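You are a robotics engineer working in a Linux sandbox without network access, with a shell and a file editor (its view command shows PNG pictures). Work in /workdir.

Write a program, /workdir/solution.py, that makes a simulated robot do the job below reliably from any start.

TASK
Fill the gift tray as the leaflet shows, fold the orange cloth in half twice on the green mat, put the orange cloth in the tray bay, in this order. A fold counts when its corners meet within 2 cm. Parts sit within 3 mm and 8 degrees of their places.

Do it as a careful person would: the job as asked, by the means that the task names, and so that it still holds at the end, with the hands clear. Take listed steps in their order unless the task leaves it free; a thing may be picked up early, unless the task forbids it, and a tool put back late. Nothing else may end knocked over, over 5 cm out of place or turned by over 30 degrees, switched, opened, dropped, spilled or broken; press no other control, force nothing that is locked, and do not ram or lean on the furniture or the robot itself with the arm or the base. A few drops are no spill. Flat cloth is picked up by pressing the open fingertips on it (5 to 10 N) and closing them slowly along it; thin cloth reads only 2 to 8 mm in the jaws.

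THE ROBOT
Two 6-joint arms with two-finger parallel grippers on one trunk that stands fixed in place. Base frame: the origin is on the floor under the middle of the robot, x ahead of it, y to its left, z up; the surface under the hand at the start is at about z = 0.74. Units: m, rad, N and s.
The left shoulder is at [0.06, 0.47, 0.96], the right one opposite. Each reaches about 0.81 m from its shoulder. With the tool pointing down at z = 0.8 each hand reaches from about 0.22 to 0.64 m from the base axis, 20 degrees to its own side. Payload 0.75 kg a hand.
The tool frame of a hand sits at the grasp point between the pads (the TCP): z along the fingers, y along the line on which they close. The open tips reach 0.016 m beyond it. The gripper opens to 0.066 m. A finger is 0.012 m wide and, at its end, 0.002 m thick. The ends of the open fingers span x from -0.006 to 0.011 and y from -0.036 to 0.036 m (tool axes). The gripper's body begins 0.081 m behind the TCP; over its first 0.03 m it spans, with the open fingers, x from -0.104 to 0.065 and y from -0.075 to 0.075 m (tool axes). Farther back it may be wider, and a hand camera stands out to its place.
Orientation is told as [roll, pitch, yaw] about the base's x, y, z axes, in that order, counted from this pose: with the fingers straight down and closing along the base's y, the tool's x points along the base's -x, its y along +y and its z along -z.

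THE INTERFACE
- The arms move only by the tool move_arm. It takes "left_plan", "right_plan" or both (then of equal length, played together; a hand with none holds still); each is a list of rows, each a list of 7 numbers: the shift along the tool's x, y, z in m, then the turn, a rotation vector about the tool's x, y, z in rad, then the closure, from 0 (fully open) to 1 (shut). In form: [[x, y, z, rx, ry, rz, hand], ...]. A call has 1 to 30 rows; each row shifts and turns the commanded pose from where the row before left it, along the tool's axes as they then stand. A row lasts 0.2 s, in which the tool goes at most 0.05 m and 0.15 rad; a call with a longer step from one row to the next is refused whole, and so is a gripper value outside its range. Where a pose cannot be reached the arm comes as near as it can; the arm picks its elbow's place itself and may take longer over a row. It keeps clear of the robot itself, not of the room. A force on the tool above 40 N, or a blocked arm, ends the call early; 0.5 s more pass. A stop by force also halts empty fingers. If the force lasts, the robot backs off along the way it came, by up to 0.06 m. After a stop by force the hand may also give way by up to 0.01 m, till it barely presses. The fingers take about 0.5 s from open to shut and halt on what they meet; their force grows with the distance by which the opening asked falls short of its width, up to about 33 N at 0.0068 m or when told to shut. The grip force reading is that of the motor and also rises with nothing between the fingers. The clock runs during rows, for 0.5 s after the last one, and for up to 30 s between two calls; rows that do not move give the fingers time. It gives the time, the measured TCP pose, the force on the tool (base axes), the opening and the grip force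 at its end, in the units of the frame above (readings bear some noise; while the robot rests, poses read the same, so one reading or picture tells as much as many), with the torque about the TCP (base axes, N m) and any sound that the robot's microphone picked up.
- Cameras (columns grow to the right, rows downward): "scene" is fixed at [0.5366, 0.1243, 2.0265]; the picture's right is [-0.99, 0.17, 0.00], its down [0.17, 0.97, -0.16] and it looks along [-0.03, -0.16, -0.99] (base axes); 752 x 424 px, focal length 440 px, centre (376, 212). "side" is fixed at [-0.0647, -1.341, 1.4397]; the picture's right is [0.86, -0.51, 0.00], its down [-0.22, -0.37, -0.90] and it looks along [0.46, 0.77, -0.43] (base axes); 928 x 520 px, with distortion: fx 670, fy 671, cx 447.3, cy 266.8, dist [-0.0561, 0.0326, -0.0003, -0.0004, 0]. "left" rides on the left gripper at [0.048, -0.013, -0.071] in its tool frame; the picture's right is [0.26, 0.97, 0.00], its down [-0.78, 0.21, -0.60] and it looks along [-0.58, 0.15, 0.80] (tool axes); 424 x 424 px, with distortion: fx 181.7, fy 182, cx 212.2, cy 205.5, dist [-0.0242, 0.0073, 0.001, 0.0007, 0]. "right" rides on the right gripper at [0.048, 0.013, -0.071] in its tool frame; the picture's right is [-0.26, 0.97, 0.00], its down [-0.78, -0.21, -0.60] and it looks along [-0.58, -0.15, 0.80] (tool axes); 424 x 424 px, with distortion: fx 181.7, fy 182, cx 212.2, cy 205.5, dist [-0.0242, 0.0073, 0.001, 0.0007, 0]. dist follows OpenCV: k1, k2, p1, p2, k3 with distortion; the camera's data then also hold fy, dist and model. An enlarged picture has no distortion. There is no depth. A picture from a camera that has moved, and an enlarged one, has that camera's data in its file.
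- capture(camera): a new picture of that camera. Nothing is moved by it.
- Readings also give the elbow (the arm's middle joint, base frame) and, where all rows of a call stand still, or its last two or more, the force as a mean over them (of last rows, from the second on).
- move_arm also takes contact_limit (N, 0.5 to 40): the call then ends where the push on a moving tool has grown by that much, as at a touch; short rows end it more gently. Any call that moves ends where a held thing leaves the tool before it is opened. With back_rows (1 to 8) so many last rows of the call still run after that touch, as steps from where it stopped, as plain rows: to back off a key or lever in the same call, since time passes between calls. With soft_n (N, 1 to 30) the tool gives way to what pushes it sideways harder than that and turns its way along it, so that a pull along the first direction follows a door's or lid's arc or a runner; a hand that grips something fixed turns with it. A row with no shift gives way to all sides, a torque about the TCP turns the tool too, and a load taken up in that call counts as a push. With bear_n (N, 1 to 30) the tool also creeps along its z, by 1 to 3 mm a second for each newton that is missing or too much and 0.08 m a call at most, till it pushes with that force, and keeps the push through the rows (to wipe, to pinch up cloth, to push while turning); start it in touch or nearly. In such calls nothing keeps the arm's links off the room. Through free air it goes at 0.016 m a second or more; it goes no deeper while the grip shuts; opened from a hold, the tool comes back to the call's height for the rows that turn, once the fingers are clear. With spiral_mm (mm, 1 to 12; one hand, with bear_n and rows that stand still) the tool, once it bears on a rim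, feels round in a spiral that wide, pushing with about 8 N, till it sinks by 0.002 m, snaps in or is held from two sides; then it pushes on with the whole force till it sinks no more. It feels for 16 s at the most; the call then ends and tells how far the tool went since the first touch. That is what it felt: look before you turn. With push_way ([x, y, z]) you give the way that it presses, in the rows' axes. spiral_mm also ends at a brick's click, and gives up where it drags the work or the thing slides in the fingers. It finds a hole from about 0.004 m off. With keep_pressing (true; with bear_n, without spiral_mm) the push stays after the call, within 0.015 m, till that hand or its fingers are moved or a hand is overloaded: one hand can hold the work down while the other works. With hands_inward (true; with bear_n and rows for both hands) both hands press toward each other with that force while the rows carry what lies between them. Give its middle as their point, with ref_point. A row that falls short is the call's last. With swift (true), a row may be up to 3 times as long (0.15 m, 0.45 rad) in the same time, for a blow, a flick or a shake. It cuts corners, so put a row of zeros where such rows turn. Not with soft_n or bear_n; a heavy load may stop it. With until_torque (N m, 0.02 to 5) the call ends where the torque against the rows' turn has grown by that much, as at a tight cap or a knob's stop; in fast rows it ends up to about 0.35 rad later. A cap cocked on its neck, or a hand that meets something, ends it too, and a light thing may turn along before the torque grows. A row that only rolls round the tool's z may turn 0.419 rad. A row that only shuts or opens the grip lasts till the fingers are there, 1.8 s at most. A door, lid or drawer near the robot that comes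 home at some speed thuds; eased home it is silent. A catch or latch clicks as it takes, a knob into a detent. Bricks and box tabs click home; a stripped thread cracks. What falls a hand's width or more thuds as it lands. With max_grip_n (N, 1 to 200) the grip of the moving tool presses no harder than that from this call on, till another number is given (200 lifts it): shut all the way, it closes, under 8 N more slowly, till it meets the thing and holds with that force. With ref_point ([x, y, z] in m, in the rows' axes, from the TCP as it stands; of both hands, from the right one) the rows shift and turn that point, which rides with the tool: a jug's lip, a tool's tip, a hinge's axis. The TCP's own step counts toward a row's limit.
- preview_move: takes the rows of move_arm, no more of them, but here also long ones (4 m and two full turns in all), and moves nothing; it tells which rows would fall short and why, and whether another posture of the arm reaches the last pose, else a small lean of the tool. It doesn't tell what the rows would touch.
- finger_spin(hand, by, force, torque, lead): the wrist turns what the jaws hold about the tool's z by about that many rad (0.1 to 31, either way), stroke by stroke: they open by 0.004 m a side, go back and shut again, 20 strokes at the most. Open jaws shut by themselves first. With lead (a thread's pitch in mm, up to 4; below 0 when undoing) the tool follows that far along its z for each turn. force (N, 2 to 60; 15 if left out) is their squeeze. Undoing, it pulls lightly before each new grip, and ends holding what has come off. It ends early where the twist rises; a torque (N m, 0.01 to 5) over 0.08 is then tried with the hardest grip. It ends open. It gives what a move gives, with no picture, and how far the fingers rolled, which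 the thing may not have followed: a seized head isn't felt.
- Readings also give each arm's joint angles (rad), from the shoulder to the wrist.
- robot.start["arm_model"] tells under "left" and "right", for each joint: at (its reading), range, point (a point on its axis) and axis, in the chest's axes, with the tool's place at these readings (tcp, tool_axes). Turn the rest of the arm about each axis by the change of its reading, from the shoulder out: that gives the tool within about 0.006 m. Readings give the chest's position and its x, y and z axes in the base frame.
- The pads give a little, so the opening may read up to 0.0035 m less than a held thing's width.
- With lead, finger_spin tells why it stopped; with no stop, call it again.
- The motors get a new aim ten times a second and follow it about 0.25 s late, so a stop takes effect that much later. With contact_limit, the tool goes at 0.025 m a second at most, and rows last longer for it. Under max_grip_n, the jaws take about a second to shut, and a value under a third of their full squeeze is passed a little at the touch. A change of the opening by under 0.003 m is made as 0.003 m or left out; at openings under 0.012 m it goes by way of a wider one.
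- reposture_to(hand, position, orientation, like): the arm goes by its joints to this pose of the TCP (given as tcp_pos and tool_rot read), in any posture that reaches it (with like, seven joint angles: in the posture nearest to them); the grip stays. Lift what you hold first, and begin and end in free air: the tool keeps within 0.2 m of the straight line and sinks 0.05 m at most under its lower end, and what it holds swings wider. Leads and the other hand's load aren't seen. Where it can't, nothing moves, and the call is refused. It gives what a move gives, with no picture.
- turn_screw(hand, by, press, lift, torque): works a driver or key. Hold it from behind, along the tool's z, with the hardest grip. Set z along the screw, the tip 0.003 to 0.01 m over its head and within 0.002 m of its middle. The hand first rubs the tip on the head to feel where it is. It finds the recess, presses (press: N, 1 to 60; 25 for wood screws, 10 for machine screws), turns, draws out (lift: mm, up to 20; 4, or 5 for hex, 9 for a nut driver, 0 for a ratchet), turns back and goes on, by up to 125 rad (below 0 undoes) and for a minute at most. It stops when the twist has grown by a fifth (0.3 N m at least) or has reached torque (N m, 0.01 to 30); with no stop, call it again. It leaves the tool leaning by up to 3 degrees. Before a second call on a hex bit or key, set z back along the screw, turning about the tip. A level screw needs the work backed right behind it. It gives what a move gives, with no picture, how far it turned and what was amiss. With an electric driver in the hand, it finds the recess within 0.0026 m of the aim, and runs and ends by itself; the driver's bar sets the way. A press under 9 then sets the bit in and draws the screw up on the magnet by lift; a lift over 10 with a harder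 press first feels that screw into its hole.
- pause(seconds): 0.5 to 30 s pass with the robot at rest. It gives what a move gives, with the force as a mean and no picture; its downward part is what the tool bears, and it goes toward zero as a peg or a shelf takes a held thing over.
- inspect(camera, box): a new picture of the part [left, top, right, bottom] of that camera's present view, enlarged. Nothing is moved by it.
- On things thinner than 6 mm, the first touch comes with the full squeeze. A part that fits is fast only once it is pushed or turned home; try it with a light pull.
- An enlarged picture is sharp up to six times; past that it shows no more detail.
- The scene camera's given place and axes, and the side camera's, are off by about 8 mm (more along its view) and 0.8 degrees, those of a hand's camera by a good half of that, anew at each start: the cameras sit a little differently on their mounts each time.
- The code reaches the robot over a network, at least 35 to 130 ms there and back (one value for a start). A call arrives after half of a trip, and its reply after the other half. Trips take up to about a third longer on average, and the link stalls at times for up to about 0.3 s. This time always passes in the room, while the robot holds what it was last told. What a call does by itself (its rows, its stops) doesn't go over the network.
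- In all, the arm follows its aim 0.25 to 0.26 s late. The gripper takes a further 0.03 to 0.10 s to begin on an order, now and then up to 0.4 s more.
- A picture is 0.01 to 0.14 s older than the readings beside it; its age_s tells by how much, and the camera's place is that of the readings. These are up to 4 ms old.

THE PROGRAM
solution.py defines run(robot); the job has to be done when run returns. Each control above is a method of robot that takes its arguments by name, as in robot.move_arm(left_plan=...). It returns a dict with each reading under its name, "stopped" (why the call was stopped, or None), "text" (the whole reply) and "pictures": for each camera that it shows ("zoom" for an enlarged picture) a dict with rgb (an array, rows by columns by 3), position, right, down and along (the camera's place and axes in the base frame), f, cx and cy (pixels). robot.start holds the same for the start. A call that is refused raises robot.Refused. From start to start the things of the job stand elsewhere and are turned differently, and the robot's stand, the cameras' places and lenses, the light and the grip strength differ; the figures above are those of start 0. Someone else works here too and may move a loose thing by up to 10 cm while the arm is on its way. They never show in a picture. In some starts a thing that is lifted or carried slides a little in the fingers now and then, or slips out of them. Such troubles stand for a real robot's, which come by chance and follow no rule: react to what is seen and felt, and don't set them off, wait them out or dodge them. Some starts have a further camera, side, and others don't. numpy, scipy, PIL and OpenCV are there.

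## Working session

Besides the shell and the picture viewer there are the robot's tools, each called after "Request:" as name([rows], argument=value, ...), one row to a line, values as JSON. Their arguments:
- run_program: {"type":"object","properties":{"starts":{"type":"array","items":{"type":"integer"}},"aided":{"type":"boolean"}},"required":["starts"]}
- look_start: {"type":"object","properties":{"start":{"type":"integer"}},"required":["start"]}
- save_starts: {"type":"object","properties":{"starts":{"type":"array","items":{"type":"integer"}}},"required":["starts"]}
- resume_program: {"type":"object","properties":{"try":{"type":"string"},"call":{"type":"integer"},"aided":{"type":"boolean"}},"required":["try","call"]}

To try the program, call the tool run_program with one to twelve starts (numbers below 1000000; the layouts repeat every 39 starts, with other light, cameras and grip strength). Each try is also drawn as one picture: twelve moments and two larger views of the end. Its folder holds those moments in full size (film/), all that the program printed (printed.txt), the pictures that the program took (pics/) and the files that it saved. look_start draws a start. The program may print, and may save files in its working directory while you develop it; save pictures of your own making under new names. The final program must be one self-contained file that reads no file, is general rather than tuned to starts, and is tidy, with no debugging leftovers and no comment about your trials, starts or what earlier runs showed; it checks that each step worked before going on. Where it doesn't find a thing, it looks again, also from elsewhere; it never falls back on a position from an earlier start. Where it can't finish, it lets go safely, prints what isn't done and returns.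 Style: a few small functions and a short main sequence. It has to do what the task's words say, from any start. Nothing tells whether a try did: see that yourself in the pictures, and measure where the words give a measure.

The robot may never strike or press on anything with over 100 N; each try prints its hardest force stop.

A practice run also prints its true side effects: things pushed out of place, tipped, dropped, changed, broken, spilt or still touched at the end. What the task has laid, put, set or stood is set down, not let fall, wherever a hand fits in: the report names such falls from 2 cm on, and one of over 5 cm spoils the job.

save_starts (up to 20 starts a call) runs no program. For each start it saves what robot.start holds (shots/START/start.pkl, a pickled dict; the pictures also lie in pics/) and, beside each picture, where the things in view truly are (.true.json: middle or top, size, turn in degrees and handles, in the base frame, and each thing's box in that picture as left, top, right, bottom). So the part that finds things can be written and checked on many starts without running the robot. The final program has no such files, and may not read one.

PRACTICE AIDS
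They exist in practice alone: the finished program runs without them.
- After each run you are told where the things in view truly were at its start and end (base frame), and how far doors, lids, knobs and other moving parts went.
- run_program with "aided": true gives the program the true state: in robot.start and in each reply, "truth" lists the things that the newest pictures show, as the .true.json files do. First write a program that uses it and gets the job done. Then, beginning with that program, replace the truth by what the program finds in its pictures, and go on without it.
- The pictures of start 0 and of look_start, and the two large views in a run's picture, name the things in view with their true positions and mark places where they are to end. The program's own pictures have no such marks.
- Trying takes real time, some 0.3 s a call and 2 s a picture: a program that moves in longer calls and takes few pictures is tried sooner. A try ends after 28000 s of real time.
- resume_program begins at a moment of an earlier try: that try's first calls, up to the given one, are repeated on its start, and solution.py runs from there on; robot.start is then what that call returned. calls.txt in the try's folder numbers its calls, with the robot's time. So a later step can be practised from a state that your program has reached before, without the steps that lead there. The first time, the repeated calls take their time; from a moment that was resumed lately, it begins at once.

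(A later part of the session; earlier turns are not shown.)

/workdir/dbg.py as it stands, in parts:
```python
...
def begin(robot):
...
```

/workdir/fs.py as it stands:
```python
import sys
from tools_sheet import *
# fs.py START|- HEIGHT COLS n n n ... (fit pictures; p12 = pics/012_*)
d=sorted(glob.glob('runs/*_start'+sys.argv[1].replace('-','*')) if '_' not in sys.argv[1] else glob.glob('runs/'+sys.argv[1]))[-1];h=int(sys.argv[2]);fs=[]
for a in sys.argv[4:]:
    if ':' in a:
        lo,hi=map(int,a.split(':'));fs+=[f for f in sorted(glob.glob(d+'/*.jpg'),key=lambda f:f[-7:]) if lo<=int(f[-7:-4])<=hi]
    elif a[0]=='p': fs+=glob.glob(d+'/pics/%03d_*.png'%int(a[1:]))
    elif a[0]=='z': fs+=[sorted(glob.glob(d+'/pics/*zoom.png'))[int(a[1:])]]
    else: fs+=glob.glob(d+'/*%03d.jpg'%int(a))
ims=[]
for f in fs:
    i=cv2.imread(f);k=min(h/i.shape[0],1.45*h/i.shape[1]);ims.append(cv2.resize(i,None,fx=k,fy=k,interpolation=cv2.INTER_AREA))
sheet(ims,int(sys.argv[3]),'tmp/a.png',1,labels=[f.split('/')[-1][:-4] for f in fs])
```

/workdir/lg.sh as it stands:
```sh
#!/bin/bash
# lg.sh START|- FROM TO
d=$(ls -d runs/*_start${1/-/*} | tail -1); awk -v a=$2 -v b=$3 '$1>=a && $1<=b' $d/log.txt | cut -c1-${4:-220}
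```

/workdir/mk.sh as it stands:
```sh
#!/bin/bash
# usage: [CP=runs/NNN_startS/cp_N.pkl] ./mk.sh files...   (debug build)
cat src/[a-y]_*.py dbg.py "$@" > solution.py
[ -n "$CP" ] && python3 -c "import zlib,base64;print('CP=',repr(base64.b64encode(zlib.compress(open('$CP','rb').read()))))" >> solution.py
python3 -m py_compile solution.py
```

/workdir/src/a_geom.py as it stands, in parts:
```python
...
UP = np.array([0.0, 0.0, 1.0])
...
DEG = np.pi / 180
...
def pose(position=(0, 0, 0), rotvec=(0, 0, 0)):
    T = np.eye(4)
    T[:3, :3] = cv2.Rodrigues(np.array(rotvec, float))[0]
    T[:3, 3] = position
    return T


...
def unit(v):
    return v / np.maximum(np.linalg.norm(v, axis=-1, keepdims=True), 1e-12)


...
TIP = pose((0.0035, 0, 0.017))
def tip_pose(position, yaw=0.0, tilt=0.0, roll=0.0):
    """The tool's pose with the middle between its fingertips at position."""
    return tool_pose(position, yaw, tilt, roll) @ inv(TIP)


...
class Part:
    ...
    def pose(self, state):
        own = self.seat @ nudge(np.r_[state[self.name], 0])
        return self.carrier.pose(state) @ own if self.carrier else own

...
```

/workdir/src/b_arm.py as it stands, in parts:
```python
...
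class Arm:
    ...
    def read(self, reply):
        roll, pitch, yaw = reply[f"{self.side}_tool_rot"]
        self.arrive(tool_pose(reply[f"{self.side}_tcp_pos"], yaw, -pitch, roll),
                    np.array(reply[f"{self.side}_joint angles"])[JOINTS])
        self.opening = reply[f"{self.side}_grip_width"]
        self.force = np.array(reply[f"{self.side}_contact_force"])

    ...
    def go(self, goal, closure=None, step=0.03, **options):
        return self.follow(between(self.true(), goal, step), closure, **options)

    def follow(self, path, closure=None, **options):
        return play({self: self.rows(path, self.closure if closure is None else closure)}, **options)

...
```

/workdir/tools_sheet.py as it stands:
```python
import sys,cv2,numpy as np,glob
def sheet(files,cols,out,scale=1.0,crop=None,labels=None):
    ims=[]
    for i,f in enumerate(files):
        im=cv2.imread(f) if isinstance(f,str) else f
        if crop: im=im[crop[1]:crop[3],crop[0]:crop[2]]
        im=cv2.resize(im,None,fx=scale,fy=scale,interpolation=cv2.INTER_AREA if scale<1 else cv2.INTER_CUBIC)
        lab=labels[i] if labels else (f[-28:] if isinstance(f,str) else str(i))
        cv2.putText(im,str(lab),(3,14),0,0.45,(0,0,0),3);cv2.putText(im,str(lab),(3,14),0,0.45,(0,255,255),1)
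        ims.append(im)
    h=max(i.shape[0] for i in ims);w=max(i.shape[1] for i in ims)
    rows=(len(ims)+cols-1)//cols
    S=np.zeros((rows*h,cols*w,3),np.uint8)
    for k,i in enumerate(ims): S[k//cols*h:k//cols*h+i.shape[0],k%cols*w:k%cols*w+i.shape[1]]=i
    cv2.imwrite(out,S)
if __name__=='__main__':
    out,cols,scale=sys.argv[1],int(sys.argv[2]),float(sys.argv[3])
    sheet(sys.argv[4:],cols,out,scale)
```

Request:
run_program(starts=[1,26,27,7,8,20], aided=true)

```text
start 1: the program ran to its end; ended at 376 s after 240 calls; force stops 2, the hardest at 40 N; side effects: none; picture: runs/081_start1/film.png
truly, at the start (base frame, m): incense stand middle [0.493, -0.096, 0.757], turned 58.0 degrees; blue powder jar middle [0.398, -0.11, 0.765], turned -89.0 degrees; brass bell middle [0.353, -0.034, 0.779], turned 152.0 degrees; green powder jar middle [0.579, -0.018, 0.765], turned -121.0 degrees; brass candlestick middle [0.477, -0.012, 0.763], turned -71.0 degrees; white candle middle [0.261, -0.127, 0.765], turned -165.0 degrees; stubby incense stick middle [0.26, -0.024, 0.758], turned -95.0 degrees; orange cloth middle [0.484, 0.206, 0.742], its own corners [[0.321, 0.377, 0.74], [0.307, 0.048, 0.74], [0.647, 0.033, 0.74], [0.661, 0.363, 0.74]], 100% lying open; green mat top [0.547, 0.02, 0.74], turned -90.0 degrees; tray bay top [0.365, -0.285, 0.745], turned -90.0 degrees; red-lined gift tray middle [0.396, -0.285, 0.752], turned -90.0 degrees
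truly, at the end (base frame, m): incense stand middle [0.512, -0.19, 0.769], turned 57.0 degrees; blue powder jar middle [0.512, -0.231, 0.777], turned -80.0 degrees; brass bell middle [0.513, -0.282, 0.791], turned 151.0 degrees; green powder jar middle [0.511, -0.329, 0.777], turned 148.0 degrees; brass candlestick middle [0.513, -0.376, 0.775], turned -56.0 degrees; white candle middle [0.513, -0.376, 0.807], turned -166.0 degrees; stubby incense stick middle [0.513, -0.19, 0.792], turned -97.0 degrees; orange cloth middle [0.363, -0.268, 0.753], its own corners [[0.283, -0.211, 0.746], [0.311, -0.208, 0.75], [0.295, -0.215, 0.746], [0.311, -0.193, 0.745]], 16% lying open; green mat top [0.547, 0.02, 0.74], turned -90.0 degrees; tray bay top [0.366, -0.283, 0.745], turned -90.0 degrees; gold parcel middle [0.337, -0.675, 0.757], turned -85.0 degrees; wick packet middle [0.447, -0.675, 0.755], turned -93.0 degrees; teal box lid flap middle [0.412, -0.783, 0.741], turned to 0.0 degrees (shut 90.0, open 0.0); teal box left lid wing middle [0.276, -0.896, 0.741], turned to 0.0 degrees (shut 90.0, open 0.0); teal box lid middle [0.412, -0.899, 0.741], turned to 0.0 degrees (shut 90.0, open 0.0)
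truly, parts that move: teal box lid flap turns from 90 (shut) to 0 (open) degrees: 0 at the start, 0 to 0 on the way, 0 at the end; teal box left lid wing turns from 90 (shut) to 0 (open) degrees: 0 at the start, 0 to 0 on the way, 0 at the end; teal box lid turns from 90 (shut) to 0 (open) degrees: 0 at the start, 0 to 0 on the way, 0 at the end
195 * laid right (312,-38,1) (1,8,1) left (286,299,0) (3,4,0) w [0.0196, 0.0202]
209 STOP stopped in row 5 (right hand): the force on the tool passed its limit at 40 N (the readings are from after the stop); the commanded pose is n
210 STOP stopped in row 6 (right hand): the force on the tool passed its limit at 40 N (the readings are from after the stop); the commanded pose is n
217 * seen False Y (310,52) ear (-10,7,16)
220 * seen (6,-3) Y (313,74) ear (-10,5,15)
225 * FOLD2 C3 (304,74,0) (5,6,1) (38,9,1) (26,8,1) max 39 w [0.0199, 0.0202]
232 * shut C3 (304,70,0) (4,7,1) (36,12,1) (23,10,0) max 37 w [0.0199, 0.0022]
235 * drag C3 (312,-193,5) (-27,-18,3) (0,-17,5) (-14,-21,2) max 32 w [0.0199, 0.0022]
239 * BAY C3 (311,-193,5) (-27,-18,1) (0,-15,5) (-16,-22,1) max 32 w [0.0199, 0.0244]

start 26: the program ran to its end; ended at 387 s after 249 calls; force stops 0; side effects: none; picture: runs/081_start26/film.png
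truly, at the start (base frame, m): incense stand middle [0.64, -0.279, 0.757], turned 61.0 degrees; blue powder jar middle [0.573, -0.253, 0.765], turned -34.0 degrees; brass bell middle [0.311, -0.193, 0.779], turned 134.0 degrees; green powder jar middle [0.404, -0.229, 0.765], turned 25.0 degrees; brass candlestick middle [0.429, -0.147, 0.763], turned -25.0 degrees; white candle middle [0.499, -0.204, 0.765], turned -28.0 degrees; stubby incense stick middle [0.668, -0.196, 0.758], turned -98.0 degrees; orange cloth middle [0.529, 0.063, 0.742], its own corners [[0.359, 0.227, 0.74], [0.359, -0.102, 0.74], [0.699, -0.103, 0.74], [0.699, 0.227, 0.74]], 100% lying open; green mat top [0.597, -0.13, 0.74], turned -90.0 degrees; tray bay top [0.415, -0.435, 0.745], turned -90.0 degrees; red-lined gift tray middle [0.446, -0.435, 0.752], turned -90.0 degrees
truly, at the end (base frame, m): incense stand middle [0.562, -0.342, 0.769], turned -11.0 degrees; blue powder jar middle [0.561, -0.381, 0.777], turned -34.0 degrees; brass bell middle [0.563, -0.432, 0.791], turned 134.0 degrees; green powder jar middle [0.562, -0.48, 0.777], turned 25.0 degrees; brass candlestick middle [0.563, -0.528, 0.775], turned -25.0 degrees; white candle middle [0.563, -0.528, 0.807], turned -30.0 degrees; stubby incense stick middle [0.561, -0.342, 0.792], turned 171.0 degrees; orange cloth middle [0.41, -0.41, 0.754], its own corners [[0.345, -0.34, 0.745], [0.36, -0.348, 0.746], [0.342, -0.35, 0.751], [0.373, -0.339, 0.745]], 17% lying open; green mat top [0.597, -0.13, 0.74], turned -90.0 degrees; tray bay top [0.415, -0.435, 0.745], turned -90.0 degrees; gold parcel middle [0.387, -0.825, 0.757], turned -85.0 degrees; floor fan vanes middle [0.497, 0.734, 0.99], turned to 0.0 degrees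 (shut 0.0, open 180.0); red-lined gift tray middle [0.446, -0.435, 0.752], turned -90.0 degrees; wick packet middle [0.497, -0.825, 0.755], turned -93.0 degrees
truly, parts that move: floor fan vanes turns from 0 (shut) to 180 (open) degrees: 0 at the start, 0 to 0 on the way, 0 at the end; teal box lid flap turns from 90 (shut) to 0 (open) degrees: 0 at the start, 0 to 0 on the way, 0 at the end
60 again candlestick 0.0423
204 * laid right (312,-32,0) (-7,5,0) left (298,302,1) (-4,0,1) w [0.0204, 0.0204]
226 * seen (-4,1) Y (311,60) ear (-5,6,23)
229 * seen (-4,3) Y (311,62) ear (-7,6,24)
234 * FOLD2 C3 (318,57,0) (-6,5,1) (14,13,0) (18,19,0) max 27 w [0.0199, 0.0202]
241 * shut C3 (315,49,0) (-8,3,3) (11,13,0) (10,17,0) max 23 w [0.0199, 0.0022]
244 * drag C3 (375,-339,6) (-25,-1,-1) (-9,-10,6) (-19,-10,5) max 25 w [0.0199, 0.0022]
248 * BAY C3 (373,-339,5) (-28,-1,0) (-13,-9,1) (-31,-11,6) max 33 w [0.0199, 0.0238]

start 27: the program ran to its end; ended at 513 s after 392 calls; force stops 0; side effects: none; picture: runs/081_start27/film.png
truly, at the start (base frame, m): incense stand middle [0.525, -0.314, 0.757], turned -153.0 degrees; blue powder jar middle [0.499, -0.257, 0.765], turned -121.0 degrees; brass bell middle [0.665, -0.249, 0.779], turned 115.0 degrees; green powder jar middle [0.668, -0.36, 0.765], turned 100.0 degrees; brass candlestick middle [0.395, -0.237, 0.763], turned -125.0 degrees; white candle middle [0.453, -0.316, 0.765], turned 129.0 degrees; stubby incense stick middle [0.568, -0.272, 0.758], turned 13.0 degrees; orange cloth middle [0.486, 0.018, 0.742], its own corners [[0.305, 0.17, 0.74], [0.327, -0.158, 0.74], [0.667, -0.136, 0.74], [0.644, 0.193, 0.74]], 100% lying open; green mat top [0.597, -0.18, 0.74], turned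 -90.0 degrees; tray bay top [0.415, -0.485, 0.745], turned -90.0 degrees; red-lined gift tray middle [0.446, -0.485, 0.752], turned -90.0 degrees
truly, at the end (base frame, m): incense stand middle [0.562, -0.393, 0.769], turned -145.0 degrees; blue powder jar middle [0.563, -0.433, 0.777], turned -123.0 degrees; brass bell middle [0.561, -0.485, 0.791], turned 25.0 degrees; green powder jar middle [0.562, -0.533, 0.777], turned 145.0 degrees; brass candlestick middle [0.562, -0.58, 0.775], turned -122.0 degrees; white candle middle [0.562, -0.58, 0.807], turned 129.0 degrees; stubby incense stick middle [0.561, -0.394, 0.792], turned 13.0 degrees; orange cloth middle [0.411, -0.471, 0.752], its own corners [[0.335, -0.409, 0.746], [0.33, -0.415, 0.746], [0.329, -0.411, 0.746], [0.35, -0.402, 0.745]], 18% lying open; green mat top [0.597, -0.18, 0.74], turned -90.0 degrees; tray bay top [0.415, -0.486, 0.745], turned -90.0 degrees; floor fan vanes middle [0.497, 0.684, 0.99], turned to 0.0 degrees (shut 0.0, open 180.0); red-lined gift tray middle [0.446, -0.486, 0.752], turned -90.0 degrees; gold parcel middle [0.387, -0.875, 0.757], turned -85.0 degrees; wick packet middle [0.497, -0.875, 0.755], turned -93.0 degrees
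truly, parts that move: floor fan vanes turns from 0 (shut) to 180 (open) degrees: 0 at the start, 0 to 0 on the way, 0 at the end; teal box lid flap turns from 90 (shut) to 0 (open) degrees: 0 at the start, 0 to 0 on the way, 0 at the end
27 again stand 0.0247
60 again stand 0.0247
101 again stand 0.0245
347 * laid right (317,-28,1) (-4,8,1) left (302,307,1) (4,4,1) w [0.0202, 0.0204]
369 * seen (-7,-2) Y (310,51) ear (-21,1,5)
372 * seen (-7,-2) Y (310,52) ear (-22,0,5)
377 * FOLD2 C3 (315,52,0) (5,4,1) (1,1,1) (5,9,1) max 10 w [0.0194, 0.0199]
384 * shut C3 (311,42,0) (4,4,1) (0,1,1) (1,9,1) max 9 w [0.0194, 0.0022]
387 * drag C3 (350,-401,5) (-13,-7,1) (-19,-14,1) (-19,-11,1) max 23 w [0.0194, 0.0022]
391 * BAY C3 (350,-402,5) (-15,-7,1) (-20,-13,1) (-21,-9,1) max 23 w [0.0194, 0.024]

start 7: the program ran to its end; ended at 235 s after 162 calls; force stops 0; side effects: none; picture: runs/081_start7/film.png
truly, at the start (base frame, m): incense stand middle [0.546, -0.181, 0.757], turned -30.0 degrees; blue powder jar middle [0.379, -0.103, 0.765], turned 17.0 degrees; brass bell middle [0.618, -0.109, 0.779], turned -124.0 degrees; green powder jar middle [0.47, -0.202, 0.765], turned 163.0 degrees; brass candlestick middle [0.455, -0.122, 0.763], turned -78.0 degrees; white candle middle [0.314, -0.145, 0.765], turned 74.0 degrees; stubby incense stick middle [0.633, -0.212, 0.758], turned -41.0 degrees; orange cloth middle [0.491, 0.099, 0.742], its own corners [[0.31, 0.251, 0.74], [0.333, -0.078, 0.74], [0.672, -0.055, 0.74], [0.649, 0.275, 0.74]], 100% lying open; green mat top [0.547, -0.08, 0.74], turned -90.0 degrees; tray bay top [0.365, -0.385, 0.745], turned -90.0 degrees; red-lined gift tray middle [0.396, -0.385, 0.752], turned -90.0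 degrees
truly, at the end (base frame, m): incense stand middle [0.509, -0.292, 0.769], turned -31.0 degrees; blue powder jar middle [0.51, -0.332, 0.777], turned 12.0 degrees; brass bell middle [0.618, -0.109, 0.779], turned -124.0 degrees; green powder jar middle [0.435, -0.459, 0.763], turned 61.0 degrees; brass candlestick middle [0.51, -0.447, 0.769], turned 34.0 degrees; white candle middle [0.314, -0.145, 0.765], turned 74.0 degrees; stubby incense stick middle [0.633, -0.212, 0.758], turned -41.0 degrees; orange cloth middle [0.491, 0.099, 0.742], its own corners [[0.31, 0.251, 0.74], [0.333, -0.078, 0.74], [0.672, -0.055, 0.74], [0.649, 0.275, 0.74]], 100% lying open; green mat top [0.547, -0.08, 0.74], turned -90.0 degrees; tray bay top [0.363, -0.384, 0.745], turned -90.0 degrees; gold parcel middle [0.337, -0.775, 0.757], turned -85.0 degrees; wick packet middle [0.447, -0.775, 0.755], turned -93.0 degrees; red-lined gift tray middle [0.394, -0.385, 0.752], turned -90.0 degrees; floor fan vanes middle [0.447, 0.784, 0.99], turned to 0.0 degrees (shut 0.0, open 180.0); teal box lid flap middle [0.412, -0.883, 0.741], turned to 0.0 degrees (shut 90.0, open 0.0)
truly, parts that move: floor fan vanes turns from 0 (shut) to 180 (open) degrees: 0 at the start, 0 to 0 on the way, 0 at the end; teal box lid flap turns from 90 (shut) to 0 (open) degrees: 0 at the start, 0 to 0 on the way, 0 at the end
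the green jar is not in its place
123 again green jar 0.0467
128 again green jar 0.0519
133 again green jar 0.0519
140 again green jar 0.0519
147 again green jar 0.0519
154 again green jar 0.0519
159 again green jar 0.0519

start 8: the program ran to its end; ended at 315 s after 225 calls; force stops 0; side effects: gt stick is still touched; picture: runs/081_start8/film.png
truly, at the start (base frame, m): incense stand middle [0.596, -0.095, 0.757], turned 161.0 degrees; blue powder jar middle [0.394, -0.145, 0.765], turned -51.0 degrees; brass bell middle [0.511, -0.171, 0.779], turned -92.0 degrees; green powder jar middle [0.437, -0.217, 0.765], turned 135.0 degrees; brass candlestick middle [0.368, -0.21, 0.763], turned 116.0 degrees; white candle middle [0.586, -0.235, 0.765], turned 67.0 degrees; stubby incense stick middle [0.305, -0.158, 0.758], turned 50.0 degrees; orange cloth middle [0.426, 0.134, 0.742], its own corners [[0.266, 0.308, 0.74], [0.246, -0.021, 0.74], [0.586, -0.042, 0.74], [0.605, 0.288, 0.74]], 100% lying open; green mat top [0.547, -0.08, 0.74], turned -90.0 degrees; tray bay top [0.365, -0.385, 0.745], turned -90.0 degrees; red-lined gift tray middle [0.396, -0.385, 0.752], turned -90.0 degrees; leaflet middle [0.772, -0.271, 0.873], turned -84.0 degrees
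truly, at the end (base frame, m): incense stand middle [0.51, -0.295, 0.772], turned 32.0 degrees; blue powder jar middle [0.512, -0.333, 0.777], turned -50.0 degrees; brass bell middle [0.512, -0.382, 0.791], turned -92.0 degrees; green powder jar middle [0.512, -0.431, 0.777], turned 135.0 degrees; brass candlestick middle [0.513, -0.477, 0.775], turned 129.0 degrees; white candle middle [0.586, -0.235, 0.765], turned 67.0 degrees; stubby incense stick middle [0.236, -0.62, 0.992], turned 121.0 degrees; orange cloth middle [0.426, 0.134, 0.742], its own corners [[0.266, 0.308, 0.74], [0.246, -0.021, 0.74], [0.586, -0.042, 0.74], [0.605, 0.288, 0.74]], 100% lying open; green mat top [0.547, -0.08, 0.74], turned -90.0 degrees; tray bay top [0.365, -0.385, 0.745], turned -90.0 degrees; gold parcel middle [0.337, -0.775, 0.757], turned -85.0 degrees; wick packet middle [0.447, -0.775, 0.755], turned -93.0 degrees; floor fan vanes middle [0.447, 0.785, 0.99], turned to 0.0 degrees (shut 0.0, open 180.0); red-lined gift tray middle [0.396, -0.385, 0.752], turned -90.0 degrees; teal box lid flap middle [0.412, -0.883, 0.741], turned to 0.0 degrees (shut 90.0, open 0.0)
truly, parts that move: floor fan vanes turns from 0 (shut) to 180 (open) degrees: 0 at the start, 0 to 0 on the way, 0 at the end; teal box lid flap turns from 90 (shut) to 0 (open) degrees: 0 at the start, 0 to 0 on the way, 0 at the end
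the stick is not in its place
60 again candlestick 0.0424
176 again stick 0.0106
184 again stick 0.0106
192 again stick 0.0106
200 again stick 0.0106
208 again stick 0.0106
216 again stick 0.0106
222 again stick 0.0106

start 20: the program ran to its end; ended at 348 s after 232 calls; force stops 0; side effects: none; picture: runs/081_start20/film.png
truly, at the start (base frame, m): incense stand middle [0.441, -0.216, 0.757], turned 123.0 degrees; blue powder jar middle [0.556, -0.294, 0.765], turned 106.0 degrees; brass bell middle [0.447, -0.288, 0.779], turned -110.0 degrees; green powder jar middle [0.585, -0.22, 0.765], turned -39.0 degrees; brass candlestick middle [0.362, -0.216, 0.763], turned 79.0 degrees; white candle middle [0.36, -0.303, 0.765], turned -97.0 degrees; stubby incense stick middle [0.3, -0.198, 0.758], turned -62.0 degrees; orange cloth middle [0.436, 0.045, 0.742], its own corners [[0.227, 0.156, 0.74], [0.318, -0.161, 0.74], [0.645, -0.068, 0.74], [0.554, 0.25, 0.74]], 100% lying open; green mat top [0.547, -0.18, 0.74], turned -90.0 degrees; tray bay top [0.365, -0.485, 0.745], turned -90.0 degrees; red-lined gift tray middle [0.396, -0.485, 0.752], turned -90.0 degrees
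truly, at the end (base frame, m): incense stand middle [0.512, -0.39, 0.769], turned 126.0 degrees; blue powder jar middle [0.511, -0.431, 0.777], turned 104.0 degrees; brass bell middle [0.512, -0.483, 0.791], turned -110.0 degrees; green powder jar middle [0.513, -0.531, 0.777], turned -100.0 degrees; brass candlestick middle [0.512, -0.576, 0.775], turned 78.0 degrees; white candle middle [0.513, -0.576, 0.807], turned -97.0 degrees; stubby incense stick middle [0.512, -0.389, 0.792], turned -60.0 degrees; orange cloth middle [0.366, -0.374, 0.753], its own corners [[0.315, -0.232, 0.758], [0.301, -0.548, 0.745], [0.332, -0.36, 0.768], [0.315, -0.229, 0.759]], 32% lying open; green mat top [0.547, -0.18, 0.74], turned -90.0 degrees; tray bay top [0.365, -0.485, 0.745], turned -90.0 degrees; floor fan vanes middle [0.447, 0.684, 0.99], turned to 0.0 degrees (shut 0.0, open 180.0); red-lined gift tray middle [0.396, -0.485, 0.752], turned -90.0 degrees; gold parcel middle [0.337, -0.875, 0.757], turned -85.0 degrees; wick packet middle [0.447, -0.875, 0.755], turned -93.0 degrees
truly, parts that move: floor fan vanes turns from 0 (shut) to 180 (open) degrees: 0 at the start, 0 to 0 on the way, 0 at the end; teal box lid flap turns from 90 (shut) to 0 (open) degrees: 0 at the start, 0 to 0 on the way, 0 at the end
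187 * laid right (318,8,1) (-3,15,1) left (314,296,15) (18,40,-19) w [0.0204, 0.0204]
209 * seen False Y (310,52) ear (-28,19,-40)
212 * seen False Y (310,52) ear (-30,-1,-29)
217 * FOLD2 C3 (308,280,25) (19,38,-20) (-3,-264,-24) (-3,-273,-25) max 311 w [0.02, 0.02]
224 * shut C3 (308,282,23) (21,37,-18) (8,-268,-22) (-3,-276,-23) max 313 w [0.02, 0.0018]
227 * drag C3 (317,-225,18) (1,-3,-2) (-13,-322,-12) (15,-134,9) max 322 w [0.02, 0.0018]
231 * BAY C3 (315,-229,19) (0,-3,-1) (-14,-319,-14) (17,-131,9) max 319 w [0.02, 0.0244]
```

```bash
cd /workdir; f(){ ./lg.sh $1 $2 $3 400 | sed -E 's/ (fing|mat)[0-9.]+\([0-9]+\)//g; s/sight r //; s/ +/ /g' | cut -c1-170; }; f 7 60 124
```

```text
60 green j0.8(85) bell1.0(48) candles0.9(115) d [-1.4 0.7 0.4] [-0. 0.1 -0. ] tip [ 456.1 -122.1 769.6] 
64 tray1.0(138) stand0.8(18) blue ja1.0(38) green j0.8(22) bell0.9(63) candles0.9(95) d [-0.8 0.6 0.8] [-0.2 0.4 0. ] tip [ 511.4 -479.3 815. ] 
66 tray1.0(150) stand0.7(17) blue ja1.0(42) green j0.9(23) bell0.9(70) candles0.9(94) d [-1.7 0.2 -0.3] [-0.1 0.1 0. ] tip [ 513.9 -475.6 798.3] 
68 tray1.0(143) stand0.9(17) blue ja1.0(42) green j0.9(22) bell0.9(72) candles0.9(93) d [-1.8 0.5 0.5] [-0. 0.1 -0. ] tip [ 515.4 -481.3 795.9] 
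70 tray1.0(151) stand0.7(17) blue ja0.9(43) green j0.9(21) bell0.9(71) candles0.9(92) d [-1.7 0.5 -0.1] [-0. 0.1 -0. ] tip [ 512.7 -477.2 796.9] 
72 tray1.0(142) stand0.8(17) blue ja0.9(43) green j1.0(21) bell0.9(71) candles0.9(93) d [-1.6 0.2 0.2] [-0. 0.1 0. ] tip [ 510.1 -480.7 798.8] 
74 tray1.0(153) stand0.8(17) blue ja1.0(41) green j0.9(21) bell0.9(72) candles0.9(93) d [-1.9 0.1 -0. ] [ 0.1 0. -0. ] tip [ 514.7 -475.4 794.8] 
76 tray0.9(149) stand1.0(17) blue ja1.0(46) green j1.0(19) bell0.8(78) candles0.8(48) d [-1.7 0.4 -0.1] [0. 0. 0.1] tip [ 516.7 -480.1 785.9] 
76 down candlestick [ 3.4 -1. 5.5] [-3.8 1.7 16.5]
78 tray0.9(149) stand1.0(16) blue ja1.0(44) green j0.9(18) bell0.9(74) candles0.9(44) d [-1.2 0.3 -0.1] [0. 0. 0.1] tip [ 512.4 -479.6 787.6] 
80 tray0.9(141) stand0.9(16) blue ja1.0(39) green j0.9(19) bell0.9(67) candles0.8(89) d [-1.5 0.3 0.3] [ 0. -0. 0.] tip [ 513.8 -481.9 802.1] 
82 tray1.0(141) stand1.0(17) blue ja1.0(41) green j0.9(21) bell0.9(67) candles0.8(88) d [-1.6 0.7 0.6] [-0.1 -0. -0.1] tip [ 515.2 -479.1 797.7] 
84 tray0.9(151) stand1.0(16) blue ja1.0(42) green j1.0(21) bell1.0(67) candles0.8(90) d [-1.8 0.5 0.3] [ 0.1 0.1 -0.1] tip [ 511.6 -479.6 798.1] 
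86 tray0.9(147) stand1.0(16) blue ja1.0(41) green j0.9(22) bell0.9(68) candles0.8(90) d [-1.5 0.7 0.1] [-0.1 0. -0. ] tip [ 512.6 -478.7 795.5] 
88 tray0.9(151) stand0.9(14) blue ja0.9(45) green j1.0(16) bell0.9(73) candles0.8(42) d [-2.2 0.7 0.3] [ 0. 0. -0.] tip [ 517.1 -480.6 785.4] 
88 down candlestick [ 3.8 -0.5 5.6] [-2.3 0. 13.2]
90 tray1.0(144) stand0.9(16) blue ja0.9(43) green j1.0(22) bell0.9(72) candles0.8(47) d [-1.3 0.4 0.2] [-0. 0. 0.1] tip [ 511.3 -480.3 788.8] 
92 tray1.0(141) stand1.0(17) blue ja1.0(40) green j0.9(21) bell0.9(66) candles0.7(87) d [-1.7 0.4 0.3] [-0.1 0. 0. ] tip [ 514.5 -478.8 801.6] 
94 tray0.9(153) stand0.9(11) blue ja1.0(46) green j1.0(17) bell0.9(70) candles0.7(44) d [-1.8 0.7 0.2] [-0.1 0.1 0. ] tip [ 514. -474.3 781.2] 
94 down candlestick [0.6 5.3 2.6] [-0.9 1.7 9.4]
97 tray1.0(164) stand1.0(16) blue ja0.9(36) green j0.9(40) bell0.9(59) candles0.5(55) stick1.0(22) d [-1.6 0.3 -0.1] [-0.1 0. 0.1] tip [ 511.6 -482.8 810.1] 
97 checkpoint green jar
99 tray1.0(109) stand0.9(27) green j0.9(63) candle1.0(40) stick1.0(35) d [-1.4 0. -0.4] [ 0. -0.2 -0. ] tip [ 478. -200.9 849.3] 
101 tray1.0(92) stand1.0(32) green j0.9(83) candle1.0(12) stick0.9(51) d [-2. 0.6 0.1] [-0.1 0. -0.1] tip [ 473.5 -201.6 796.7] 
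103 tray1.0(75) stand1.0(5) green j0.9(111) stick1.0(11) d [-2. 0.5 -0. ] [ 0.1 0.1 -0. ] tip [ 472.7 -201.8 757.6] 
107 tray1.0(102) stand0.9(20) blue ja0.9(44) green j1.0(95) bell0.9(70) candles0.7(123) d [-1.4 0.2 1. ] [-0.2 0.2 -0.1] tip [ 512.2 -430.6 804.2] 
109 tray1.0(88) stand0.9(24) blue ja1.0(47) green j0.7(95) bell0.9(72) candles0.4(119) d [-1.9 -0.4 -0.4] [ 0.2 0.1 -0. ] tip [ 522.1 -427.7 801.3] 
111 tray0.9(97) stand1.0(22) blue ja0.9(45) green j0.5(98) bell0.9(75) candles0.4(130) d [-1.7 1.1 0.2] [0.1 0.1 0. ] tip [ 514.5 -427.3 796.5] 
113 tray0.9(98) stand0.9(23) blue ja1.0(47) green j0.4(96) bell0.9(77) candles0.6(125) d [-1.6 0.5 0.5] [-0. 0. -0.] tip [ 515.3 -432.2 792.1] 
115 tray0.9(103) stand1.0(22) blue ja1.0(49) green j0.4(95) bell0.9(78) candles0.5(130) d [-2.1 0.3 0.2] [ 0. 0.1 -0.1] tip [ 514.5 -431.4 790.3] 
117 tray0.9(107) stand0.9(22) blue ja1.0(48) bell0.9(80) candles0.5(129) d [-1.9 0.2 -0.1] [ 0.1 0.1 -0. ] tip [ 514. -431.7 789.9] AMISS ['green jar']
118 tray0.9(97) stand0.9(22) blue ja1.0(48) green j1.0(122) bell0.9(80) candles0.5(129) d [-0.3 -0.2 0.1] [ 0.1 -0. -0. ] tip [ 514.3 -431.4 789.8] 
120 tray0.6(77) stand1.0(11) blue ja0.9(51) bell0.8(82) d [-2.1 0.9 0.2] [-0.2 0.1 -0. ] tip [ 517.6 -428.2 763.3] AMISS ['green jar', 'candlestick']
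120 down green jar [3.4 1. 2.2] [ 1.6 1. 23.9]
123 tray0.9(116) stand0.8(18) blue ja1.0(45) bell1.0(69) candles0.4(90) stick0.8(10) d [-1.6 -1.9 0.2] [-0.1 0. -0.4] tip [ 506.4 -430.6 793.3] AMISS ['green jar']
123 again green jar 0.0467
```

```bash
cd /workdir && python3 fs.py 7 420 4 74 76 92 94 97 107 115 120; f(){ ./lg.sh $1 $2 $3 400 | sed -E 's/ (fing|mat)[0-9.]+\([0-9]+\)//g; s/sight r //; s/ +/ /g' | cut -c1-170; }; grep -h down runs/081_start{8,27}/log.txt
```

```text
27 down stand [0.6 0.6 1.2] [0.7 0.9 5.6]
52 down blue jar [ 0.  -0.7  0.3] [-1.7 -0.9  8.5]
85 down candlestick [1.2 0.5 0.2] [-1.  -0.3  8.7]
106 down green jar [-0.3  0.5  0.8] [-1.3  1.  10.6]
132 down bell [0.3 0.5 1.7] [1.8 0.2 5.8]
159 down stick [4.  3.9 9.4] [ 1.5  2.4 12.6]
171 down stick [4.6 4.3 8.1] [-0.1  1.4 14.8]
25 down stand [1.2 2.7 7.1] [-3.6  1.3 12.6]
36 down stand [ 0.6  0.6 11.8] [-5.5 -2.  20.7]
40 down stand [ 2.6 -0.2 11.4] [-6.6 -1.6 24.5]
48 down stand [ 3.3 -0.5 11.7] [-4.6 -3.2 17.8]
60 down stand [-1.4  0.4 11.4] [-5.3 -2.8 20.9]
73 down stand [ 1.4  1.2 11.3] [-3.2 -2.  22.3]
77 down stand [-0.4  0.4 10.6] [-13.6  -1.8  23.6]
89 down stand [ 2.9 -0.1 11.1] [-4.8 -0.4 19.1]
101 down stand [ 2.2  0.9 11.4] [-5.4 -3.1 20.5]
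118 down stand [-3.8 -0.6  9.6] [-17.9  -2.5  22.6]
130 down stand [1.2 1.4 3.1] [-6.5 -1.7 10.3]
161 down blue jar [1.  1.3 0.5] [ 0.7 -1.5  5.9]
193 down candlestick [ 3.3 -2.9 11.9] [-2.5  1.5 19.2]
205 down candlestick [0.9 0.7 2.2] [0.6 0.9 5.5]
230 down green jar [-0.3 -2.1  0.8] [-4.1  0.9  6.6]
259 down bell [-0.5 -0.1  1.9] [1.2 1.5 2.9]
290 down stick [-0.9 -1.6  1.1] [ 2.  -0.4  3.2]
316 down candle [-0.1 -0.3  1.1] [-0.8 -0.3  6.8]
```

View /workdir/tmp/a.png

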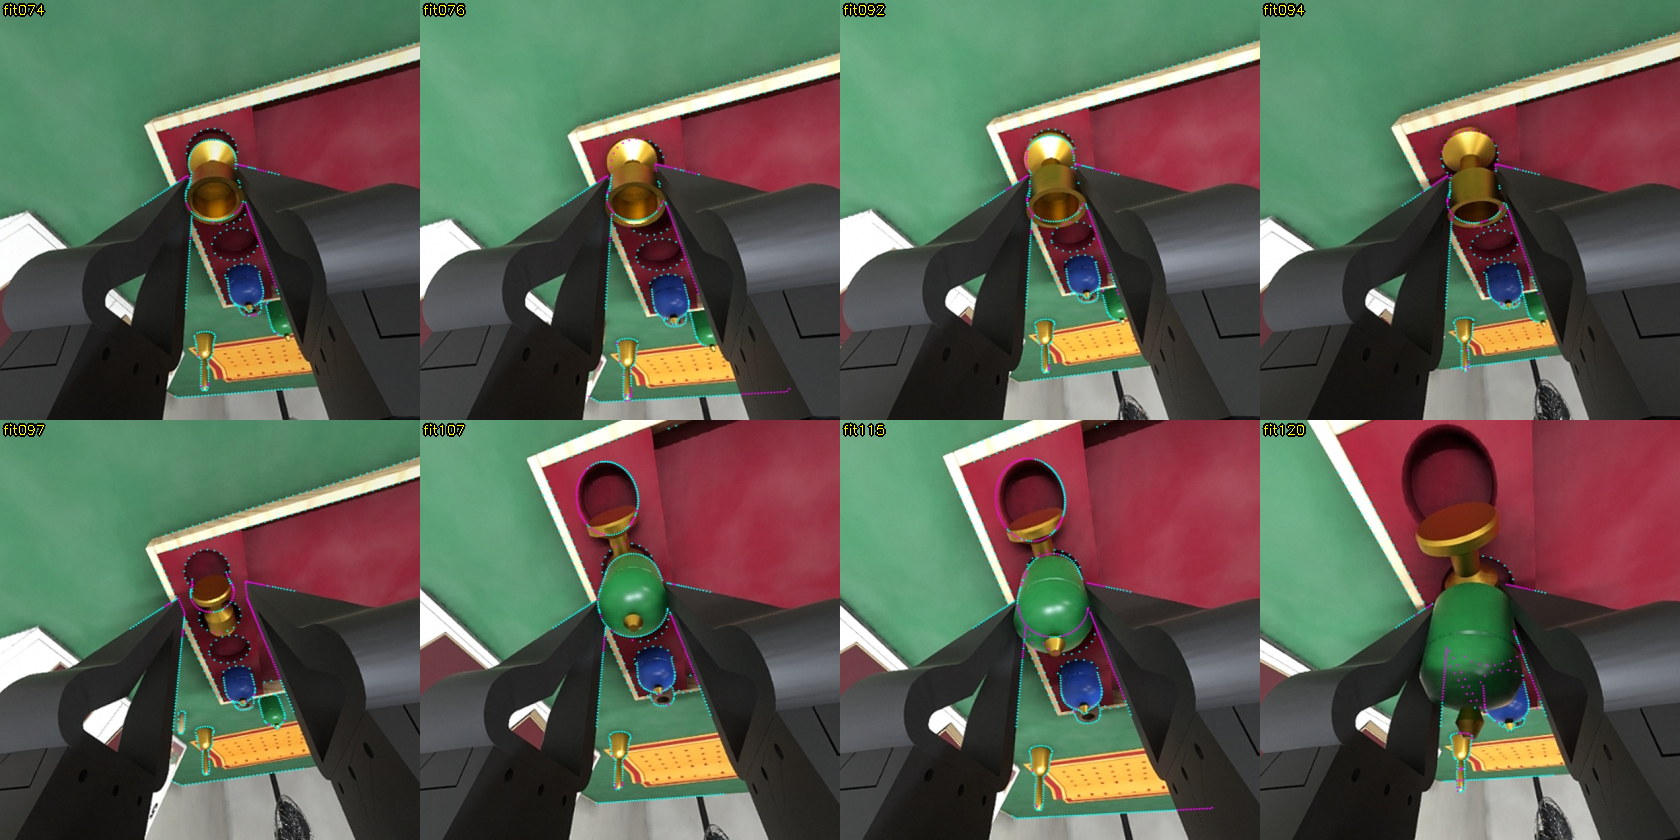

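```bash
cd /workdir && cat > y9.py <<'E'
def cocked(arm,goal,rise,lean,side):
    tip=(goal@TIP)[:3,3];out=unit((tip-arm.shoulder)*(1,1,0))
    return pose(tip+UP*rise,(np.cross(out,UP)*lean+out*side)*DEG)@pose(-tip)@goal
def run(robot):
    b=begin(robot);r=b.right;np.set_printoptions(precision=1)
    for p,yaw,tilt in(((.512,-.48,.88),90,0),((.56,-.3,.88),-60,18)):
        g=tip_pose(p,yaw*DEG,tilt*DEG);r.go(g)
        for name,rise,lean,side,shares in(('old',.012,0,0,(1,1,.5,0)),('new',.01,2.5,1.5,(1,1,.5,0)),('fast',.01,2.5,1.5,(1,1,0)),('big',.014,4,3,(1,1,.5,0))):
            E=[]
            for k in range(7):
                r.follow([cocked(r,g,rise*s,lean*s,side*s) for s in shares]);r.read(ROBOT.pause(seconds=.5));E.append((r.tip()-p)*1e3)
            E=np.array(E);print(name,np.hypot(E[:,0],E[:,1]),'z',abs(E[1:,2]).max().round(1))
E
./mk.sh y9.py
```

```text
(no output)
```

Request:
run_program(starts=[7,27], aided=true)

```text
start 7: the program ran to its end; ended at 151 s after 114 calls; force stops 0; side effects: none; picture: runs/082_start7/film.png
truly, at the start (base frame, m): incense stand middle [0.546, -0.181, 0.757], turned -30.0 degrees; blue powder jar middle [0.379, -0.103, 0.765], turned 17.0 degrees; brass bell middle [0.618, -0.109, 0.779], turned -124.0 degrees; green powder jar middle [0.47, -0.202, 0.765], turned 163.0 degrees; brass candlestick middle [0.455, -0.122, 0.763], turned -78.0 degrees; white candle middle [0.314, -0.145, 0.765], turned 74.0 degrees; stubby incense stick middle [0.633, -0.212, 0.758], turned -41.0 degrees; orange cloth middle [0.491, 0.099, 0.742], its own corners [[0.31, 0.251, 0.74], [0.333, -0.078, 0.74], [0.672, -0.055, 0.74], [0.649, 0.275, 0.74]], 100% lying open; green mat top [0.547, -0.08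, 0.74], turned -90.0 degrees; tray bay top [0.365, -0.385, 0.745], turned -90.0 degrees; red-lined gift tray middle [0.396, -0.385, 0.752], turned -90.0 degrees
truly, at the end (base frame, m): incense stand middle [0.546, -0.181, 0.757], turned -30.0 degrees; blue powder jar middle [0.379, -0.103, 0.765], turned 17.0 degrees; brass bell middle [0.618, -0.109, 0.779], turned -124.0 degrees; green powder jar middle [0.47, -0.202, 0.765], turned 163.0 degrees; brass candlestick middle [0.455, -0.122, 0.763], turned -78.0 degrees; white candle middle [0.314, -0.145, 0.765], turned 74.0 degrees; stubby incense stick middle [0.633, -0.212, 0.758], turned -41.0 degrees; orange cloth middle [0.491, 0.099, 0.742], its own corners [[0.31, 0.251, 0.74], [0.333, -0.078, 0.74], [0.672, -0.055, 0.74], [0.649, 0.275, 0.74]], 100% lying open; green mat top [0.547, -0.08, 0.74], turned -90.0 degrees; tray bay top [0.365, -0.385, 0.745], turned -90.0 degrees; red-lined gift tray middle [0.396, -0.385, 0.752], turned -90.0 degrees; leaflet middle [0.788, -0.248, 0.873], turned -88.0 degrees
truly, parts that move: teal box lid flap turns from 90 (shut) to 0 (open) degrees: 0 at the start, 0 to 0 on the way, 0 at the end
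old [2.2 1.9 2.2 2.  2.3 2.7 2.8] z 1.2
new [1.2 0.2 0.1 0.4 1.  0.7 1.4] z 1.5
fast [1.  1.2 0.6 1.6 1.9 1.2 2.3] z 2.6
big [2.4 1.8 0.4 1.7 0.6 0.1 1. ] z 1.7
old [1.8 1.4 0.6 1.9 4.1 6.6 3.9] z 1.8
new [1.7 2.4 0.5 0.9 0.1 0.6 0.4] z 2.5
fast [2.3 3.1 0.6 0.4 1.2 0.6 0.9] z 1.2
big [2.6 1.  2.2 2.1 1.5 1.7 2.4] z 1.6

start 27: the program ran to its end; ended at 143 s after 114 calls; force stops 0; side effects: none; picture: runs/082_start27/film.png
truly, at the start (base frame, m): incense stand middle [0.525, -0.314, 0.757], turned -153.0 degrees; blue powder jar middle [0.499, -0.257, 0.765], turned -121.0 degrees; brass bell middle [0.665, -0.249, 0.779], turned 115.0 degrees; green powder jar middle [0.668, -0.36, 0.765], turned 100.0 degrees; brass candlestick middle [0.395, -0.237, 0.763], turned -125.0 degrees; white candle middle [0.453, -0.316, 0.765], turned 129.0 degrees; stubby incense stick middle [0.568, -0.272, 0.758], turned 13.0 degrees; orange cloth middle [0.486, 0.018, 0.742], its own corners [[0.305, 0.17, 0.74], [0.327, -0.158, 0.74], [0.667, -0.136, 0.74], [0.644, 0.193, 0.74]], 100% lying open; green mat top [0.597, -0.18, 0.74], turned -90.0 degrees; tray bay top [0.415, -0.485, 0.745], turned -90.0 degrees; red-lined gift tray middle [0.446, -0.485, 0.752], turned -90.0 degrees
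truly, at the end (base frame, m): incense stand middle [0.525, -0.314, 0.757], turned -153.0 degrees; blue powder jar middle [0.499, -0.257, 0.765], turned -121.0 degrees; brass bell middle [0.665, -0.249, 0.779], turned 115.0 degrees; green powder jar middle [0.668, -0.36, 0.765], turned 100.0 degrees; brass candlestick middle [0.395, -0.237, 0.763], turned -125.0 degrees; white candle middle [0.453, -0.316, 0.765], turned 129.0 degrees; stubby incense stick middle [0.568, -0.272, 0.758], turned 13.0 degrees; orange cloth middle [0.486, 0.018, 0.742], its own corners [[0.305, 0.17, 0.74], [0.327, -0.158, 0.74], [0.667, -0.136, 0.74], [0.644, 0.193, 0.74]], 100% lying open; green mat top [0.597, -0.18, 0.74], turned -90.0 degrees; tray bay top [0.415, -0.485, 0.745], turned -90.0 degrees; red-lined gift tray middle [0.446, -0.485, 0.752], turned -90.0 degrees; leaflet middle [0.831, -0.313, 0.873], turned -89.0 degrees
old [3.8 5.1 4.4 2.6 2.6 1.  1. ] z 2.7
new [2.  0.4 1.2 0.3 1.7 1.9 1. ] z 1.3
fast [1.5 0.9 0.6 0.2 0.9 1.6 3.5] z 1.5
big [1.9 0.8 2.4 2.  0.7 0.6 1.2] z 1.5
old [2.6 1.2 2.5 2.8 1.7 0.7 0.8] z 6.1
new [2.3 0.7 1.2 1.6 1.1 0.2 1. ] z 1.9
fast [1.8 2.6 2.  4.  2.3 1.1 0.4] z 2.1
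big [1.4 2.5 1.8 1.2 0.9 1.  1.7] z 1.1
```

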